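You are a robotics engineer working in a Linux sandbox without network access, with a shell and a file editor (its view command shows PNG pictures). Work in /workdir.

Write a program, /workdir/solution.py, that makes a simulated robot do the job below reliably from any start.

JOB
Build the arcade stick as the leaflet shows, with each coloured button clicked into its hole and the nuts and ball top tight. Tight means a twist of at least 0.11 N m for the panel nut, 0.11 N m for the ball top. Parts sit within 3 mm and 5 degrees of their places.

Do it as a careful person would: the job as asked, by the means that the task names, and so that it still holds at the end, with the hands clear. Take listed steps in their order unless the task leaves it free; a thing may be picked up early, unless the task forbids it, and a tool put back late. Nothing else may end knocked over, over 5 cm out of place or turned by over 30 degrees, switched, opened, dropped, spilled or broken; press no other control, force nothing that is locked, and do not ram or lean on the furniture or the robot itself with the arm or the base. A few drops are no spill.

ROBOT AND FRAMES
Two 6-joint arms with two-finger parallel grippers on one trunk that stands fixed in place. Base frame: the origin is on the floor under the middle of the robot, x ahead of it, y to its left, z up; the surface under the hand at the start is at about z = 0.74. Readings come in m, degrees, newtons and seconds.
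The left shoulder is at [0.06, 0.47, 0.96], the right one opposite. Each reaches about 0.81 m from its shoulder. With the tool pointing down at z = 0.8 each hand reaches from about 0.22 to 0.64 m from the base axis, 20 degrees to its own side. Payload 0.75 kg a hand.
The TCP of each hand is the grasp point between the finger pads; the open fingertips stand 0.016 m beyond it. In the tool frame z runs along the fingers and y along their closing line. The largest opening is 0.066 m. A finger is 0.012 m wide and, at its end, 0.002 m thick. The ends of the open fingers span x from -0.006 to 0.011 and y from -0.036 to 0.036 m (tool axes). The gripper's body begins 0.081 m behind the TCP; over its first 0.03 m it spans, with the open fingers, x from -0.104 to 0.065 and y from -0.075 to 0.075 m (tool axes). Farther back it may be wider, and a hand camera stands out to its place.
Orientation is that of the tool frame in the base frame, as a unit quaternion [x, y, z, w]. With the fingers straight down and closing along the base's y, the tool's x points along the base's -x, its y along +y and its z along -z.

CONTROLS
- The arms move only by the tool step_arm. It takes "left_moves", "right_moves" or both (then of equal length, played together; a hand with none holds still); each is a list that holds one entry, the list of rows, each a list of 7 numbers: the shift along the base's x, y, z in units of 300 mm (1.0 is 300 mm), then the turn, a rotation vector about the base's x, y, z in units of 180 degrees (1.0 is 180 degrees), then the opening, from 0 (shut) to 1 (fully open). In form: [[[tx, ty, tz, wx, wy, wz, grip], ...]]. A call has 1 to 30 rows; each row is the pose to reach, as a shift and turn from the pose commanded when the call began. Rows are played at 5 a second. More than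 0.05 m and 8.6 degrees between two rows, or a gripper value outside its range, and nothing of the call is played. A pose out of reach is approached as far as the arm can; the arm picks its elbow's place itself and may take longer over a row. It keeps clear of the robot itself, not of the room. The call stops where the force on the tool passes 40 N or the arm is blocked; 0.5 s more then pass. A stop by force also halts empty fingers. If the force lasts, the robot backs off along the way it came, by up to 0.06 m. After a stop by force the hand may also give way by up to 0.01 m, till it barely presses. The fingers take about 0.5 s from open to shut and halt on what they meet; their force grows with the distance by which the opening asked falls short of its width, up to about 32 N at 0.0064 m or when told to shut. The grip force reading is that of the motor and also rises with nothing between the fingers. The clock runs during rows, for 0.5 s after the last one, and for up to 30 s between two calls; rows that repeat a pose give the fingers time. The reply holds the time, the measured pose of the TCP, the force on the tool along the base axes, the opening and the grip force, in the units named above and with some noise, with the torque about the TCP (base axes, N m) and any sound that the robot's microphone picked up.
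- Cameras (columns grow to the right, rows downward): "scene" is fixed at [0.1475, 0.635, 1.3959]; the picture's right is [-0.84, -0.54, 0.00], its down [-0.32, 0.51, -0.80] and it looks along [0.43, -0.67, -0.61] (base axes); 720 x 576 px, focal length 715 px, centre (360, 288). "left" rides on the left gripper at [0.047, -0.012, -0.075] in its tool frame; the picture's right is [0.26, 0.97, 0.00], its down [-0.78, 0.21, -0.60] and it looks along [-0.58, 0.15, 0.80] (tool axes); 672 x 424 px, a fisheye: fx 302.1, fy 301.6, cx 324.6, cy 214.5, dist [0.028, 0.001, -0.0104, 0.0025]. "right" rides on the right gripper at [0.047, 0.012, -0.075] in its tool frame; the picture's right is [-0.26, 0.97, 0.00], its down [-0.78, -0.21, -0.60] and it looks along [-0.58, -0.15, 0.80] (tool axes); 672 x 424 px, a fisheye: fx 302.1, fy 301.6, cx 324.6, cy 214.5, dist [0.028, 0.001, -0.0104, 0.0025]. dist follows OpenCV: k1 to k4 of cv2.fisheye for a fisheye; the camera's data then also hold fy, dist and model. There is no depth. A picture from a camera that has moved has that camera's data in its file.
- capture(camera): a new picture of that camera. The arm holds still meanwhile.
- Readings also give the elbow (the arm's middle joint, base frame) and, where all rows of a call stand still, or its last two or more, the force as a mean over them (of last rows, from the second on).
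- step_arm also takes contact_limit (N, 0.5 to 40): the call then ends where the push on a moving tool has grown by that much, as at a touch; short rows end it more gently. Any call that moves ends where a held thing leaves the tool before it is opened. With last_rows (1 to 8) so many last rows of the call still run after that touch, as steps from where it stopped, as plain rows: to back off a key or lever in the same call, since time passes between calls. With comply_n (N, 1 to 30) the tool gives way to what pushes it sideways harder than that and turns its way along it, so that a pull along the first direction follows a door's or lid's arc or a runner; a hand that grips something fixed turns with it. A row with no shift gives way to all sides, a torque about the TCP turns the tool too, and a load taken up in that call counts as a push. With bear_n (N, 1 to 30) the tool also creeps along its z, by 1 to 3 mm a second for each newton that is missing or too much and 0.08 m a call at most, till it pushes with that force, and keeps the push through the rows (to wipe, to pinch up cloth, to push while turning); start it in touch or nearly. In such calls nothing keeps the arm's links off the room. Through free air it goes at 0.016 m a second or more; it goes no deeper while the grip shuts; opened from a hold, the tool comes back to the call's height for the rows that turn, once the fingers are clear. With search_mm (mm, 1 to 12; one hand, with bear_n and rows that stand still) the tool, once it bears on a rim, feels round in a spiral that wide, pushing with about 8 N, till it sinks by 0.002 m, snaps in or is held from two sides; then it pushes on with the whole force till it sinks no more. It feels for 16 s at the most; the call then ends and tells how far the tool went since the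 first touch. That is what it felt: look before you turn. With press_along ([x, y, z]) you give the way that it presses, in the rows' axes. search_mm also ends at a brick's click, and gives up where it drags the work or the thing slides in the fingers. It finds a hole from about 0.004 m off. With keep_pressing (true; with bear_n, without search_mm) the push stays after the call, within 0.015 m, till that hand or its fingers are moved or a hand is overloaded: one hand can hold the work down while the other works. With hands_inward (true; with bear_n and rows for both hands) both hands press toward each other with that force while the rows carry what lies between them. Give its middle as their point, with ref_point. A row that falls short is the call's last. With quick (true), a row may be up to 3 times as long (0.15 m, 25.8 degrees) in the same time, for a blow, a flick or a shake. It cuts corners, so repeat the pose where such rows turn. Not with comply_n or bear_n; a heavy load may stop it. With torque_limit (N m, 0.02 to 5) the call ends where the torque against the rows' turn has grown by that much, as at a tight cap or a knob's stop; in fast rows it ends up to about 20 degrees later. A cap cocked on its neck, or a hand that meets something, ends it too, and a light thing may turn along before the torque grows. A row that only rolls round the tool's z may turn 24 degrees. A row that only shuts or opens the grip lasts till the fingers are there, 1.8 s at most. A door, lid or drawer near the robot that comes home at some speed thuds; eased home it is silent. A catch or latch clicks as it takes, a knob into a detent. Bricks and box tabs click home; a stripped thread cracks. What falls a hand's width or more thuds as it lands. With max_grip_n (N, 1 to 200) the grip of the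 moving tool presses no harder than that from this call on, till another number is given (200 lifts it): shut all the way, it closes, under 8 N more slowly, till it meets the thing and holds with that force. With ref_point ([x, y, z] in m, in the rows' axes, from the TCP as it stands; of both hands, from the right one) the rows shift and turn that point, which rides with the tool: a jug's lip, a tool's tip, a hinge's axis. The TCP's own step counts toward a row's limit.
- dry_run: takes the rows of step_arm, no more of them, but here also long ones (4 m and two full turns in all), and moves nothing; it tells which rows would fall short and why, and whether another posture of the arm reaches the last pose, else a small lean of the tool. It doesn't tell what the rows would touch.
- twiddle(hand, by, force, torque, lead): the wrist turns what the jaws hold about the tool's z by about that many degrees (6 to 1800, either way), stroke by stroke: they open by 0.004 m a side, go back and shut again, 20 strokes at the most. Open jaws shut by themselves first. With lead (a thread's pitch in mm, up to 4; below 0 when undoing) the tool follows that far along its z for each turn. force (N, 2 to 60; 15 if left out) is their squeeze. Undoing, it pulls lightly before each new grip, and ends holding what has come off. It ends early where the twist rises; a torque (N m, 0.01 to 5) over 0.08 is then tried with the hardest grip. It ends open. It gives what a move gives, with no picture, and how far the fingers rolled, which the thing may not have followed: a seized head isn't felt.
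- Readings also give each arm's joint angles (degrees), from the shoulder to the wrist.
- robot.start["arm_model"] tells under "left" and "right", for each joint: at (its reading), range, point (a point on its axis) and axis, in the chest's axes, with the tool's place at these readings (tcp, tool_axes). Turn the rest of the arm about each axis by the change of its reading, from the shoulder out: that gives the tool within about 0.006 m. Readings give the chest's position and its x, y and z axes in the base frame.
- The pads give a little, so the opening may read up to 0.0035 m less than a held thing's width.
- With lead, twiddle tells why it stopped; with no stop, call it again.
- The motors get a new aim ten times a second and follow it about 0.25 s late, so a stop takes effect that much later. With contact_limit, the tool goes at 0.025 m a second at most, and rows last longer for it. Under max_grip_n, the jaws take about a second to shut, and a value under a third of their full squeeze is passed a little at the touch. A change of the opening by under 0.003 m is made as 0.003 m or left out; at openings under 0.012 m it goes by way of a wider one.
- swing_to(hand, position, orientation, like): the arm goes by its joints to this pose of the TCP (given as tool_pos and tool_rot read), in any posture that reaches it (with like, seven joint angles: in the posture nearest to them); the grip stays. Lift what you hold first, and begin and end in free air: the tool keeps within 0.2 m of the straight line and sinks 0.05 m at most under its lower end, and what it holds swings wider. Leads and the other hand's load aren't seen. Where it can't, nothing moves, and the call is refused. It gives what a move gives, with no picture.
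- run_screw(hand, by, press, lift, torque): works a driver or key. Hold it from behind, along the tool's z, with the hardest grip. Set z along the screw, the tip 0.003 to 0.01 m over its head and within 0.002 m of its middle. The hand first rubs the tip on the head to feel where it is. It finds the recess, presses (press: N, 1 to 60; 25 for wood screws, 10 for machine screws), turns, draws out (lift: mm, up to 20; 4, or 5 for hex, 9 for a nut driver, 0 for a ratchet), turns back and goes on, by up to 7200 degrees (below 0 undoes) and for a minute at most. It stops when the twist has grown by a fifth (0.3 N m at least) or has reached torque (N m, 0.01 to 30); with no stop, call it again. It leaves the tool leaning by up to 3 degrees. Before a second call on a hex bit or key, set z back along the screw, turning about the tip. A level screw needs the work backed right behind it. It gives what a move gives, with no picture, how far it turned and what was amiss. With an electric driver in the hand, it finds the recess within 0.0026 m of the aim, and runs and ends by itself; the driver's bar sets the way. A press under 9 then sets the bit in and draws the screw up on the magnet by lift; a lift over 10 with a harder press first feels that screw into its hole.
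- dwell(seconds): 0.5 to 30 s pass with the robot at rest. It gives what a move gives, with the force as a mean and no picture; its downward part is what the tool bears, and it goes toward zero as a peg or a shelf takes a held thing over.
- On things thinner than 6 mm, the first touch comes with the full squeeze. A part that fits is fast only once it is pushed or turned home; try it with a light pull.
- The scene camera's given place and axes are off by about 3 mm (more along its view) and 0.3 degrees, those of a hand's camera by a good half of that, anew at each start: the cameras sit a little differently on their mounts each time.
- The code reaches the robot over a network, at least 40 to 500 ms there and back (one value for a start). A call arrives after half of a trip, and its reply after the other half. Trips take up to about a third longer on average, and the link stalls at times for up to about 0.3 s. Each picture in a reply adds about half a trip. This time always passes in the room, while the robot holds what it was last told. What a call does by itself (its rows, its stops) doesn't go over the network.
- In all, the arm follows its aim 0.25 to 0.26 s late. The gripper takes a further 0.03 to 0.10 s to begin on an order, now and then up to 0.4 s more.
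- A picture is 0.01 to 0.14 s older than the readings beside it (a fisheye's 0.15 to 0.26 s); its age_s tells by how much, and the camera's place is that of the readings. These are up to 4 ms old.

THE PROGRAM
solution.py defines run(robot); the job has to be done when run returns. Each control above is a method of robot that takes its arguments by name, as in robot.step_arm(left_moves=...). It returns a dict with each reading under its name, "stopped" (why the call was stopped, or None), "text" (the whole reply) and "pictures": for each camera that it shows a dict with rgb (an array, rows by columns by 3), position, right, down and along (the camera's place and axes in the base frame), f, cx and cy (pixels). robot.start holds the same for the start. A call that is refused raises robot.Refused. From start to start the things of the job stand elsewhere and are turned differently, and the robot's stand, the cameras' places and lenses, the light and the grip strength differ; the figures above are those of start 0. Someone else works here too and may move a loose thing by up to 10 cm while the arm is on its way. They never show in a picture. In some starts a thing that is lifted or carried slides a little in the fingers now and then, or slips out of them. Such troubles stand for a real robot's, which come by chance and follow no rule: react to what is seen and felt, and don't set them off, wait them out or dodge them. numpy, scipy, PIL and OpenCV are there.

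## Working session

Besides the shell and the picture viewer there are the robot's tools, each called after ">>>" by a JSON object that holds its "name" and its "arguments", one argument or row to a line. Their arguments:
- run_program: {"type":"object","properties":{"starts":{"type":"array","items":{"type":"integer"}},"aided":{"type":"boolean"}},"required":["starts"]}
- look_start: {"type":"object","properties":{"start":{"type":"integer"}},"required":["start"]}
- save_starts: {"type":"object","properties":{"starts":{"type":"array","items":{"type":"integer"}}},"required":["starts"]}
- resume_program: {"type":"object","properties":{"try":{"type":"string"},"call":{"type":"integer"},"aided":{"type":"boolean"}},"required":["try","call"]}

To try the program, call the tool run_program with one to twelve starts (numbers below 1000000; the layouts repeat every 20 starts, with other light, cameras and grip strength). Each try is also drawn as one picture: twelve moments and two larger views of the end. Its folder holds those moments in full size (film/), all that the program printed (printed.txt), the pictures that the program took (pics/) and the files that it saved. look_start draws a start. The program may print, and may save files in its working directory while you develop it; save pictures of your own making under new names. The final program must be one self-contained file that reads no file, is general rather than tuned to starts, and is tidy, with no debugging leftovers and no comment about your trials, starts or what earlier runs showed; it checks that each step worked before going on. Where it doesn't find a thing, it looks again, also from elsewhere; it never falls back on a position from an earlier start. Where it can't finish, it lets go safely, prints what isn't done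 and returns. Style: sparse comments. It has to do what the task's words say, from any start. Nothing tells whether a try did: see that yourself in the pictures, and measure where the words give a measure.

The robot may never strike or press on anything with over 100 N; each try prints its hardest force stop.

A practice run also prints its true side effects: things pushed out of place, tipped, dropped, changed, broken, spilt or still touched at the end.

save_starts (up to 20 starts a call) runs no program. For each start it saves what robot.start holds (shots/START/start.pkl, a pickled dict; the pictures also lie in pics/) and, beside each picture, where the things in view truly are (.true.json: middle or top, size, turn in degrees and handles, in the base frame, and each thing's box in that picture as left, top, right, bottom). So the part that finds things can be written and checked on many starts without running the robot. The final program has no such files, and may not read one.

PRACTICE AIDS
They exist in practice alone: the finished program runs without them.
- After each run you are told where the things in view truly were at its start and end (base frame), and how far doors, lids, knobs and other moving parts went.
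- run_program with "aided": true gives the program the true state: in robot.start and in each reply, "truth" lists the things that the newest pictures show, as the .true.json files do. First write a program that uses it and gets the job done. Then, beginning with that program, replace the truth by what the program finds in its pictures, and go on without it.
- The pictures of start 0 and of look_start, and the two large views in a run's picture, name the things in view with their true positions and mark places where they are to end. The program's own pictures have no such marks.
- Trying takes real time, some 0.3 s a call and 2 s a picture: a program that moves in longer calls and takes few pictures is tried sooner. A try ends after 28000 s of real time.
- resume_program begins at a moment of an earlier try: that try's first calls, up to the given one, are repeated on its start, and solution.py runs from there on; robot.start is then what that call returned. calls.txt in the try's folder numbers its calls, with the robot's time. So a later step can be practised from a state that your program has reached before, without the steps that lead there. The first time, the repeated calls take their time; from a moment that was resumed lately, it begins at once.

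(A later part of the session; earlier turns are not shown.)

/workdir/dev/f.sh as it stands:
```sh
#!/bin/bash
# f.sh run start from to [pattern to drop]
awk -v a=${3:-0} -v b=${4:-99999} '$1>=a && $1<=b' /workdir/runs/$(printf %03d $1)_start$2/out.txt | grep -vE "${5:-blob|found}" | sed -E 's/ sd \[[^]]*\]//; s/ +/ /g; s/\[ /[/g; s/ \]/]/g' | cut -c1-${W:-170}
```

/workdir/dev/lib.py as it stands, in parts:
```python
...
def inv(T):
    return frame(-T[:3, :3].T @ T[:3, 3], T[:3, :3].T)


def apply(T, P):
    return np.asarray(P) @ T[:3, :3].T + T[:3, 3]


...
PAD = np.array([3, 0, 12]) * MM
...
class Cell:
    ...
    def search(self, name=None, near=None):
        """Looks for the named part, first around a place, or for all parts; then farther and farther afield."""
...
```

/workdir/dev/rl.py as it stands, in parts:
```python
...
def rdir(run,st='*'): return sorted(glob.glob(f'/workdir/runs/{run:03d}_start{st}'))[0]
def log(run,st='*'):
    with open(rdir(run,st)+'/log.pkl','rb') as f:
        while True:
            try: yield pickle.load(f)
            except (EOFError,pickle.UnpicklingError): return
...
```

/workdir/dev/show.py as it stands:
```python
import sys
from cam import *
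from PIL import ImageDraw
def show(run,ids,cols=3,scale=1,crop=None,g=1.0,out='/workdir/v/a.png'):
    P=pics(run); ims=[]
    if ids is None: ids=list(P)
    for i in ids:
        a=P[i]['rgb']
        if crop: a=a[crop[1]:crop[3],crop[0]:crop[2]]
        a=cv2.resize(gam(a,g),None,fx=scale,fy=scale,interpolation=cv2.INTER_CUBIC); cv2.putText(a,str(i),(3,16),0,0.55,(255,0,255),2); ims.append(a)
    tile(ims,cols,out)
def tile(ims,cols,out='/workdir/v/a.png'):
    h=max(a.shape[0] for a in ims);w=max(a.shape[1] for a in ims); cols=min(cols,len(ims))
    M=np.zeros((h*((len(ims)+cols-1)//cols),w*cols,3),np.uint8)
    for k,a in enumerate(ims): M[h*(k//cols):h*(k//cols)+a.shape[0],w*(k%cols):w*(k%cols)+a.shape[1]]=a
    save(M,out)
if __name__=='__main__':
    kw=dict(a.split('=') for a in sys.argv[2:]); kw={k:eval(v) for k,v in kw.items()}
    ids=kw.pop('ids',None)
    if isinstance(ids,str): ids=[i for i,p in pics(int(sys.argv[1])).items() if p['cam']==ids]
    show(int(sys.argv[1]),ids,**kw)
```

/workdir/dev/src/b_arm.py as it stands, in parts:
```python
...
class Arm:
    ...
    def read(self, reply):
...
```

```bash
cd /workdir/dev; for s in 100 102 105 108 114 116 118; do n=$(grep "SLOT ball" /workdir/runs/040_start$s/out.txt | head -1 | cut -d' ' -f1); echo "== $s"; W=100 ./f.sh 40 $s $n 9999 "blob|refit|settle|look|truth|stroke|found|at pick|shut|sink|seat|turned|pull|blocked|scene|shaft|SLOT" | awk '/rests/{printf "r(%s %s %s) ",$3,$4,$5; next}{print}' ; done | cut -c1-420; cat > t96.py <<'EOF'
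from rl import *
import sys
run,st=map(int,sys.argv[1:3]); last=None
for t,n,kw in log(run,st):
    if t=='call' and kw['reply'].get('truth'):
        for x in kw['reply']['truth']:
            if x['name']==sys.argv[3]:
                cur=round(x['tilt']/2)
                if cur!=last: print(n,x['centre'],x['tilt'],end='; ')
                last=cur
EOF
python3 t96.py 40 100 "ball top" | cut -c1-1500
```

```text
== 100
1485 sits [0.3 -0.57 0.25 -0.04 0.03 80.]
1498 STAGE ball [5.1 -365.4 753.] t0 s0.62 right lean 10 -> ball [-170. -120. 767.2] t0 s0.62
1526 PLAN ball [-170.8 -120.5 767.2] t0 s0.62 left cost 1.63 lean 40
r([0.3 0.18 6.22) r([-0.01 -0.78 6.35) r([0.21 -1.18 6.1) r([0.72 -0.2 6.28) r([0.07 -1.82 6.14) r([1.44 -1.14 9.41) r([0.38 0.48 6.43) r([-0.07 -1.24 9.39) r([1.32 -0.49 5.92) 1678 TROUBLE the ball does not go into its place
1714 PLAN ball [-172.9 -119.4 764.8] t0 s0.59 left cost 1.59 lean 40
r([0.51 -0.54 6.41) r([1.48 -1.14 6.45) r([0.47 -1.19 6.45) r([1.35 -0.39 6.5) r([0.38 -0.72 6.46) r([1.35 -0.85 11.47) r([0.15 0.14 6.48) r([0.42 -1.6 6.16) r([1.61 -0.62 6.21) 1918 TROUBLE the ball does not go into its place
1955 PLAN ball [-173. -117.3 765.3] t0 s0.62 left cost 1.56 lean 40
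r([-0.19 0.12 6.73) 1996 sits [1.68 -0.22 4.46 -0. -0. 80.]
1996 sweep left 23 19.999999999999993
2069 sits [-1.24 0.45 1.69 -0. 0. -0.]
2072 END [] clock 5146.4 real 3579 cpu 141
== 102
1319 sits [-0.05 -0.46 0.27 -0.02 0.44 79.99]
1332 PLAN ball [-169. -316.4 763.9] t0 s0.70 right cost 1.27 lean 35
1360 slid [-0.59 1.57 -0. -0. 0. 0.14] [-9.98 -1.44 0. 0. 0. -0.95]
r([2.29 1.58 5.23) 1373 slid [0.73 -1.37 -0. 0. -0. -0.28] [-9.56 -2.81 0. 0. 0. -1.23]
1373 sits [0.3 2.1 5.16 0. 0. -40.]
1373 sweep left 28 15.000000000000018
1469 sits [-0.32 0.68 1.1 0. 0. -0.]
1472 END [] clock 3718.3 real 2780 cpu 104
== 105
1487 odd 58 54.32870109320043
1487 sits [-1.9 0.05 -0.69 0.33 -0.45 90.]
1500 PLAN ball [-165.4 -238.1 764.4] t0 s0.54 right cost 1.91 lean 45
1500 STAGE ball [-165.4 -238.1 764.4] t0 s0.54 right lean 5 -> ball [-170. -20. 767.2] t0 s0.54
1526 PLAN ball [-172.3 -21.3 767.1] t0 s0.54 left cost 0.37 lean 20
r([0.64 -0.1 6.22) 1560 slid [-0.03 1.6 0. 0. 0. -0.11] [-30.35 19.35 0. 0. 0. -0.17]
1560 sits [0.37 -0.75 4.99 -0. -0. 70.]
1560 sweep left 25 15.000000000000018
1625 sits [-0.82 1.07 1.28 0. -0. 0.]
1628 END [] clock 4181.7 real 3190 cpu 242
== 108
1451 sits [-0.32 0.9 0.22 -0. 0. 80.]
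1464 STAGE ball [-103.1 -185.8 764.] t0 s0.59 right lean 5 -> ball [-170. -120. 767.2] t0 s0.59
1490 PLAN ball [-172.3 -121. 767.1] t0 s0.59 left cost 1.61 lean 40
r([1.04 0.74 6.36) 1537 sits [0.88 1.29 5.84 0. -0. 100.]
1537 sweep left 23 20.00000000000001
1608 sits [-0.04 0.8 1.18 0. -0. 0.]
1611 END [] clock 3960.4 real 3241 cpu 150
== 114
1512 sits [-0.29 -0.24 0.31 0.01 0.01 85.]
1525 PLAN ball [-112.2 -94.2 765.3] t0 s0.63 left cost 0.90 lean 30
r([0.9 0.53 7.54) 1555 slid [1.36 0.62 -0. -0. 0. -0.29] [-2.88 -2.53 0. 0. 0. -1.57]
1555 sits [0.79 -0.44 4.63 0. -0. 40.]
1555 sweep left 27 15.000000000000018
1618 sits [-0.76 1.19 0.79 0. 0. -0.]
1621 END [] clock 4112.3 real 3111 cpu 216
== 116
1612 sits [-0.77 -0.92 0.79 1.77 -0.51 -69.99]
1625 PLAN ball [-126.1 -241.5 764.1] t0 s0.65 right cost 1.88 lean 45
1625 STAGE ball [-126.1 -241.5 764.1] t0 s0.65 right lean 5 -> ball [-170. -20. 767.2] t0 s0.65
1646 odd 58 58.27479690035713
1653 PLAN ball [-171.9 -21.9 767.1] t0 s0.65 left cost 0.36 lean 20
r([1.93 -1.57 7.19) r([0.73 -0.87 7.28) r([1.81 0.42 7.53) r([0.97 -0.69 6.98) r([0.3 -0.86 7.12) r([3.45 0.7 6.55) 1799 slid [-2.45 0.11 0. 0. 0. 0.96] [-34.26 19.58 0. 0. 0. 1.7]
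1799 sits [1.69 0.49 4.24 0. -0. 70.]
1799 sweep left 29 15.000000000000018
1892 sits [-0.84 1.65 1.14 0. 0. -0.]
1895 END [] clock 4818.2 real 3406 cpu 158
== 118
1524 sits [0.42 -0.04 0.4 -0.39 0.03 -80.]
1537 PLAN ball [-165.2 -280.4 764.2] t0 s0.55 right cost 1.43 lean 40
r([0.28 1.88 6.32) 1588 slid [-2.29 0.98 -0. -0. 0. 1.01] [-7.59 -2.15 0. 0. 0. -0.3]
1588 sits [0.04 1.41 5.41 0. -0. 140.]
1588 sweep left 27 9.999999999999975
1599 slid [-1.03 -1.21 -0. -0. 0. 0.42] [-8.1 -3.39 0. 0. 0. 0.12]
1654 sits [-0.31 1.01 1.07 0. -0. -0.]
1657 END [] clock 4272.7 real 3273 cpu 190
```

```bash
cd /workdir/dev; python3 - <<'EOF'
from rl import *
for st in (100,116,108,105,102,118):
    last=None; print('\n==',st)
    rows=[(n,x) for t,n,kw in log(40,st) if t=='call' and kw['reply'].get('truth') for x in kw['reply']['truth'] if x['name']=='ball top']
    if st==100: print(rows[0])
    for n,x in rows:
        cur=(x['tilt'],round(x['centre'][0],2))
        if last is None or abs(cur[0]-last[0])>1 or abs(cur[1]-last[1])>.02: print(n,x['centre'],x['tilt'],end='; '); last=cur
EOF
grep -E "shaft" /workdir/runs/040_start100/out.txt; grep -E "^(1498|1714|1955) " /workdir/runs/040_start100/out.txt | cut -c1-150 | head
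```

```text
== 100
1387 shaft [-45.62  98.25 844.28] [-0.01 -0.    1.  ]
1434 truth [('joystick ', [0.554, 0.09, 0.801], 89.0, 0), ('top panel', [0.551, 0.021, 0.801], -91.0, 0), ('shaft sle', [0.554, 0.09, 0.82], -130.0, 0), ('panel nut', [0.489, 0.126, 0.809], 161.0, 0), ('panel nut', [0.617, 0.124, 0.809], 36.0, 0), ('panel nut', [0.486, -0.082, 0.809], 163.0, 0), ('panel nut', [0.614, -0.084, 0.809], 32.0, 0), ('blue arca', [0.571, 0.035, 0.795], -80.0, 0), ('red arcad', [0.537, -0.071, 0.795], -71.0, 0), ('yellow ar', [0.544, 0.001, 0.795], 34.0, 0), ('white arc', [0.575, -0.071, 0.795], -25.0, 0), ('white arc', [0.533, 0.035, 0.795], -156.0, 0), ('yellow ar', [0.582, -0.035, 0.795], -100.0, 0), ('blue arca', [0.544, -0.035, 0.795], -115.0, 0), ('red arcad', [0.582, 0.001, 0.795], 71.0, 0)]
1485 truth [('joystick ', [0.554, 0.09, 0.801], 89.0, 0), ('top panel', [0.551, 0.021, 0.801], -91.0, 0), ('shaft sle', [0.555, 0.09, 0.82], -130.0, 0), ('dust wash', [0.554, 0.09, 0.804], -11.0, 0), ('panel nut', [0.489, 0.126, 0.809], 161.0, 0), ('panel nut', [0.617, 0.124, 0.809], 36.0, 0), ('panel nut', [0.486, -0.082, 0.809], 163.0, 0), ('panel nut', [0.614, -0.084, 0.809], 32.0, 0), ('blue arca', [0.571, 0.035, 0.795], -80.0, 0), ('red arcad', [0.537, -0.071, 0.795], -71.0, 0), ('yellow ar', [0.544, 0.001, 0.795], 34.0, 0), ('white arc', [0.575, -0.071, 0.795], -25.0, 0), ('white arc', [0.533, 0.036, 0.795], -156.0, 0), ('yellow ar', [0.582, -0.035, 0.795], -100.0, 0), ('blue arca', [0.544, -0.035, 0.795], -115.0, 0), ('red arcad', [0.582, 0.001, 0.795], 71.0, 0)]
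1498 shaft [-46.77  98.02 844.23] [-0.01 -0.    1.  ]
1703 truth [('joystick ', [0.555, 0.09, 0.801], 89.0, 0), ('top panel', [0.551, 0.021, 0.801], -91.0, 0), ('shaft sle', [0.555, 0.09, 0.82], -130.0, 0), ('dust wash', [0.554, 0.09, 0.804], -11.0, 0), ('panel nut', [0.489, 0.126, 0.809], 161.0, 0), ('panel nut', [0.617, 0.124, 0.809], 36.0, 0), ('panel nut', [0.486, -0.082, 0.809], 163.0, 0), ('panel nut', [0.614, -0.084, 0.809], 32.0, 0), ('blue arca', [0.571, 0.035, 0.795], -80.0, 0), ('red arcad', [0.538, -0.071, 0.795], -71.0, 0), ('yellow ar', [0.544, 0.001, 0.795], 34.0, 0), ('white arc', [0.576, -0.071, 0.795], -25.0, 0), ('white arc', [0.533, 0.035, 0.795], -156.0, 0), ('yellow ar', [0.582, -0.035, 0.795], -100.0, 0), ('blue arca', [0.544, -0.035, 0.795], -115.0, 0), ('red arcad', [0.582, 0.001, 0.795], 71.0, 0)]
1714 shaft [-46.66  97.84 844.23] [-0.01 -0.    1.  ]
1944 truth [('joystick ', [0.555, 0.09, 0.801], 89.0, 0), ('top panel', [0.551, 0.021, 0.801], -91.0, 0), ('shaft sle', [0.555, 0.09, 0.82], -130.0, 0), ('dust wash', [0.554, 0.09, 0.804], -11.0, 0), ('panel nut', [0.489, 0.126, 0.809], 161.0, 0), ('panel nut', [0.617, 0.124, 0.809], 36.0, 0), ('panel nut', [0.486, -0.082, 0.809], 163.0, 0), ('panel nut', [0.614, -0.084, 0.809], 32.0, 0), ('blue arca', [0.571, 0.035, 0.795], -80.0, 0), ('red arcad', [0.538, -0.071, 0.795], -71.0, 0), ('yellow ar', [0.544, 0.001, 0.795], 34.0, 0), ('white arc', [0.576, -0.071, 0.795], -25.0, 0), ('white arc', [0.533, 0.035, 0.795], -156.0, 0), ('yellow ar', [0.582, -0.035, 0.795], -100.0, 0), ('blue arca', [0.544, -0.035, 0.795], -115.0, 0), ('red arcad', [0.582, 0.001, 0.795], 71.0, 0)]
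1955 shaft [-44.15  98.51 844.29] [-0.01 -0.    1.  ]
1498 look left [-45.35 118.59 887.94] innov [ 0.05  0.07  0.38 -0.04 -0.16 -0.11] n 162 sh 0.71 sd [0.64 0.22 0.23] 
1498   refit joystick [-1.1  -0.23 -0.05  0.   -0.07 -0.  ] n 43 sh 0.30 sd [0.41 0.42 0.22 0.48 0.48 0.  ] -> [-45.8   98.18 758.23]
1498 shaft [-46.77  98.02 844.23] [-0.01 -0.    1.  ]
1498 STAGE ball [   5.1 -365.4  753. ] t0 s0.62 right lean 10 -> ball [-170.  -120.   767.2] t0 s0.62
1714 look left [-46.44 117.67 887.74] innov [-0.26  0.15 -0.09 -0.05 -0.1  -0.16] n 161 sh 0.70 sd [0.65 0.22 0.25] 
1714   refit joystick [ 0.11 -0.17  0.01  0.01  0.01  0.  ] n 44 sh 0.38 sd [0.39 0.38 0.23 0.48 0.48 0.  ] -> [-45.7   98.02 758.24]
1714 shaft [-46.66  97.84 844.23] [-0.01 -0.    1.  ]
1714 PLAN ball [-172.9 -119.4  764.8] t0 s0.59 left cost 1.59 lean 40
1955 look left [-46.28 119.23 890.36] innov [-0.67  0.13  0.31 -0.04 -0.12 -0.18] n 160 sh 0.70 sd [0.67 0.23 0.26] 
1955   refit joystick [ 2.38  0.64  0.06 -0.04  0.17 -0.  ] n 41 sh 0.37 sd [0.4  0.39 0.24 0.48 0.48 0.  ] -> [-43.45  98.62 758.29]Traceback (most recent call last):
  File "<stdin>", line 5, in <module>
IndexError: list index out of range
```

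```bash
cd /workdir/dev; cat > t97.py <<'EOF'
from rl import *
import re,sys
for run,st in [(40,s) for s in (100,102,105,108,114,116,118)]+[(39,s) for s in (101,104,106,109)]:
    out=[]; tool=None; txt=open(rdir(run,st)+'/out.txt').read()
    n0=int(re.search(r'^(\d+) SLOT ball',txt,re.M).group(1))
    for t,n,kw in log(run,st):
        if n<n0: continue
        if t=='look': v=kw['view']; tool=v['tool']; w=v['width']; case=kw['case']; kit=kw['kit']; hand=kw['hand']
        if t=='refit' and kw['kind']=='ball' and 0.03<w<0.037:
            c=apply(inv(tool),apply(kw['pose'],(0,0,.0155)))-PAD; out.append(hand[0]+str(np.round(c*1e3,1)))
    sh=re.findall(r'shaft (\[[^]]*\])',txt); fin=re.findall(r'sits (\[[^]]*\])',txt)[-1]
    print(run,st,' '.join(out[:9])); print('     ',' '.join(sh),'fin',fin[:22])
EOF
python3 t97.py | sed -E 's/\[ +/[/g; s/ +/ /g'
```

```text
40 100 r[0.6 -0.3 -3.5] r[1.1 -0.6 -3.3] l[-3. 0.4 4. ] l[-2.9 0.4 4.2] l[-2.8 0.3 4.1] l[-2.4 0.7 3.7] l[-3. 0.3 3.9] l[-2.2 0.7 3.8] l[-3. 0.4 3.9]
 [-45.62 98.25 844.28] [-46.77 98.02 844.23] [-46.66 97.84 844.23] [-44.15 98.51 844.29] fin [-1.24 0.45 1.69 -0.
40 102 r[-1. -0.2 -2.2] r[-0.6 1.3 0.4] r[-0.5 -0.1 -2.8]
 [-5.95 66.31 843.68] [-5.56 65.87 843.62] fin [-0.32 0.68 1.1 0.
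40 105 r[-1.1 -0.5 -2.5] r[-1.6 -1.1 -2.5] l[-2.2 0.1 -0.5] l[-2.5 0.5 -0.2] l[-2.4 -0. 0.5]
 [-27.71 87.51 844.46] [-27.5 87.27 844.48] fin [-0.82 1.07 1.28 0.
40 108 r[-1.7 0.2 -4.6] r[-1.1 -0.6 -4.2] l[1. 0.6 0.6] l[1.9 0.3 0.6] l[1.1 -0.2 0.9]
 [-43.64 100.92 843.81] [-44. 101.24 843.79] fin [-0.04 0.8 1.18 0.
40 114 l[-3.9 0.2 -5.5] l[-4.3 0.4 -4.7] l[-4.2 -0. -5.9]
 [-0.2 66.89 843.48] [-0.43 66.59 843.46] fin [-0.76 1.19 0.79 0.
40 116 r[-1.6 -0.6 -2.9] r[0.9 -0.4 -2.2] l[-2.9 0.3 0.2] l[-3.6 0.2 1.5] l[-3.7 0.2 1.6] l[-3.4 -0.5 2.1] l[-3.7 0.3 1.9] l[-3. -0.6 1.8] l[-3.5 0. 1.7]
 [-32.31 89.48 842.97] [-31.98 89.13 843.02] fin [-0.84 1.65 1.14 0.
40 118 r[-0.8 -0.4 -1.8] r[0. -0.6 -3.1] r[-1.3 -0.6 -2. ]
 [-2.74 66.66 843.32] [-2.59 66.56 843.27] fin [-0.31 1.01 1.07 0.
39 101 r[-0.4 -0.1 -1.6] r[-0.2 -0.6 -2.1] r[-0.1 -0.3 -2.1]
 [-25.43 85.53 843.97] [-25.29 85.41 843.93] fin [-0.68 0.66 1.27 -0.
39 104 r[-1.4 -0.4 -1.6] r[-0.7 -1.1 -3. ] r[0.2 -0.6 -3.3]
 [-22.87 89.68 844.19] [-23.79 89.33 844.19] fin [0.82 1.34 1.49 0.
39 106 r[0.5 -0. -3.9] r[0.2 -1.3 -4.8] r[1.2 -0.2 -5.1]
 [1.44 70.2 844.12] [1.7 69.63 844.09] fin [0.18 0.87 0.57 0.
39 109 r[1.1 -0.3 -2.7] r[1.5 -0.3 -0.4] r[1.4 0. 0. ]
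 [-32.69 95.29 843.65] [-32.57 95.26 843.64] fin [0.08 1.36 1.85 0.
```

```bash
cd /workdir/dev; wc -l src/*.py; cat mk.sh; cat s3.py; cat common.py
```

```text
   494 src/a_geom.py
   322 src/b_arm.py
   156 src/c_kit.py
   160 src/d_plan.py
   156 src/e_find.py
   258 src/f_cell.py
   515 src/g_job.py
    15 src/h_run.py
  2076 total
#!/bin/bash
cd /workdir/dev; cat src/[a-x]_*.py > lib.py; cat lib.py harness.py "$@" > /workdir/solution.py; printf "def note(*a): pass\ndef mmdeg(d): return d\n" >> lib.py
if [ -n "$CK" ]; then python3 -c "
import base64,zlib,sys,pickle
b=open('/workdir/runs/$CK','rb').read(); print('resume at call',pickle.loads(b)[0],file=sys.stderr); print('CK =',base64.b64encode(zlib.compress(b)))" >> /workdir/solution.py; fi
python3 -m py_compile /workdir/solution.py

def run_(robot):
    robot = Spy(robot)
    if 'CK' in globals(): c = restore(robot)
    else:
        c = Job(robot); CELL.append(c); keep('truth', truth=robot.truth)
        c.prepare(); c.search()
    c.build(); c.park(c.arms)
    say('END', [s.name for st in c.steps for s in st if not s.done], 'clock', robot.clock, 'real %.0f cpu %.0f' % (_time.time() - T0, _time.process_time()))

CELL = []
def K(p): return apply(inv(CELL[0].bench.pose), p) * 1e3
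def tell(p): return f'{p.name} {K(p.middle).round(1)} t{p.tilt / DEG:.0f} s{getattr(p, "share", 0):.2f}'
def state(c):
    arms = [{k: v for k, v in vars(a).items() if k not in ('robot', 'held', 'reply', 'grip')} for a in c.arms]
    parts = [{k: v for k, v in vars(p).items() if k != 'shape'} for p in c.parts]
    slots = [(c.parts.index(s.part) if s.part else None, s.done, s.tries) for s in c.slots]
    return len(Spy.calls), c.bench.pose, c.case.pose, arms, parts, slots, {k: v for k, v in vars(c).items() if k in ('lost_at', 'scene', 'barred')}
def restore(robot):
    import base64, zlib
    n, kit, case, arms, parts, slots, lost = _pickle.loads(zlib.decompress(base64.b64decode(CK)))
    Spy.calls += [0] * n; c = object.__new__(Job); c.robot = robot; CELL.append(c); c.barred = []; vars(c).update(lost); c.steps = steps()
    c.body = Thing('body', body_shape(), frame((0, 0, .96))); c.case, c.bench, c.room, c.tray = (Thing(k, s, kit) for k, s in (('case', case_shape()), ('bench', bench_shape()), ('room', room_shape()), ('tray', tray_shape()))); c.case.pose = case
    c.parts = []
    for p in parts: t = Thing(p['kind'], SHAPES[p['kind']], None); vars(t).update(p); c.parts.append(t)
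    for s, (k, s.done, s.tries) in zip(c.slots, slots): s.part = None if k is None else c.parts[k]
    c.arms = c.left, c.right = object.__new__(Arm), object.__new__(Arm); r = robot.dwell(seconds=0.5)
    for a, s in zip(c.arms, arms): vars(a).update(s); a.robot = robot; a.held = a.grip = None; a.read(r)
    return c
T0 = _time.time()
def note(*a):
    try: note_(*a)
    except Exception as e: say('HARNESS', a[0], repr(e))
class Stop(BaseException): pass
TROUBLES = []
def note_(tag, *a):
    if tag == 'TROUBLE': TROUBLES.append(a)
    if tag == 'SLOT' and len(TROUBLES) > 7: raise Stop()
    if tag == 'look':
        arm, v, f = a
        say('look', arm.name, K(arm.at), *(('innov', mmdeg(-f.d), 'n %d sh %.2f' % (f.count, f.share), 'sd', np.sqrt(np.diag(f.cov))[:3] * 1e3) if f else ()), '' if v.sure else 'BAD')
        w = copy.copy(v)
        if v.sure: w.pose = inv(moved(np.eye(4), f.d, f.pivot)) @ v.pose
        c = CELL[0]
        keep('look', view=w, hand=arm.name, q=arm.q, sure=v.sure, kit=c.bench.pose, case=c.case.pose, parts=[(p.kind, p.pose, p.colour, p.fitted) for p in c.parts])
    elif tag == 'scene': say('scene', *((mmdeg(a[1].d), a[1].share) if a[1] else ())); keep('scene', view=a[0], case=CELL[0].case.pose)
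    elif tag == 'refit':
        p, vs, f = a
        say('  refit', p.kind, *((mmdeg(f.d), 'n %d sh %.2f' % (f.count, f.share), 'sd', mmdeg(np.sqrt(np.diag(f.cov))), '->', K(moved(p.pose, f.d, f.pivot)[:3, 3])) if f else ('none',)))
        if f: keep('refit', kind=p.kind, before=p.pose, pose=moved(p.pose, f.d, f.pivot))
    elif tag == 'at pick': say('  at pick err', mmdeg(gap(a[0].pose, a[1])), a[2])
    elif tag == 'shut': say('  shut width %.1f of %.1f' % (a[0].width * 1e3, a[1].width * 1e3), a[0].reply[a[0].name + '_grasp_force'])
    elif tag == 'sink': say('sink', K(a[0] / 1e3), *a[1:])
    elif tag == 'blob': say('blob', K(a[0]).round(), a[1], ' '.join(f"{p.kind[:3]}:{p.share:.2f}/{p.merit:.0f}/t{p.tilt / DEG:.0f}" for p in a[2] if p))
    elif tag in ('found', 'gone'): say(tag, tell(a[0]))
    elif tag == 'shaft': say(tag, K(apply(a[0].pose, .086 * EZ)), a[0].axis)
    elif tag == 'plan': say('PLAN', tell(a[0]), a[2].name, 'cost %.2f lean %.0f' % (a[1], angle(a[3].pose[:3, 2], -EZ) / DEG))
    elif tag == 'stage': say('STAGE', tell(a[0]), a[1].name, 'lean %.0f' % (angle(a[2].pose[:3, 2], -EZ) / DEG), '->', tell(a[0].put(a[3])))
    elif tag == 'SLOT':
        say('SLOT', a[1].name, a[1].nominal[:2, 3] * 1e3, 'clock', a[0].robot.clock, 'real %.0f cpu %.0f mem %.0f' % (_time.time() - T0, _time.process_time(), __import__('resource').getrusage(0).ru_maxrss / 1e3))
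        say('truth', [(x['name'][:9], x['centre'], x['yaw'], x['tilt']) for x in a[0].robot.truth or () if x['name'] == 'top panel' or x['centre'][2] > .79])
        _pickle.dump(state(a[0]), open(f'ck_{len(Spy.calls)}.pkl', 'wb'))
    else: say(tag, *a)

def run(robot):
    try: run_(robot)
    except Stop: say('STOPPED'); print('stopped')
    except Exception:
        import traceback; say('CRASH', traceback.format_exc()); print('crash')
```

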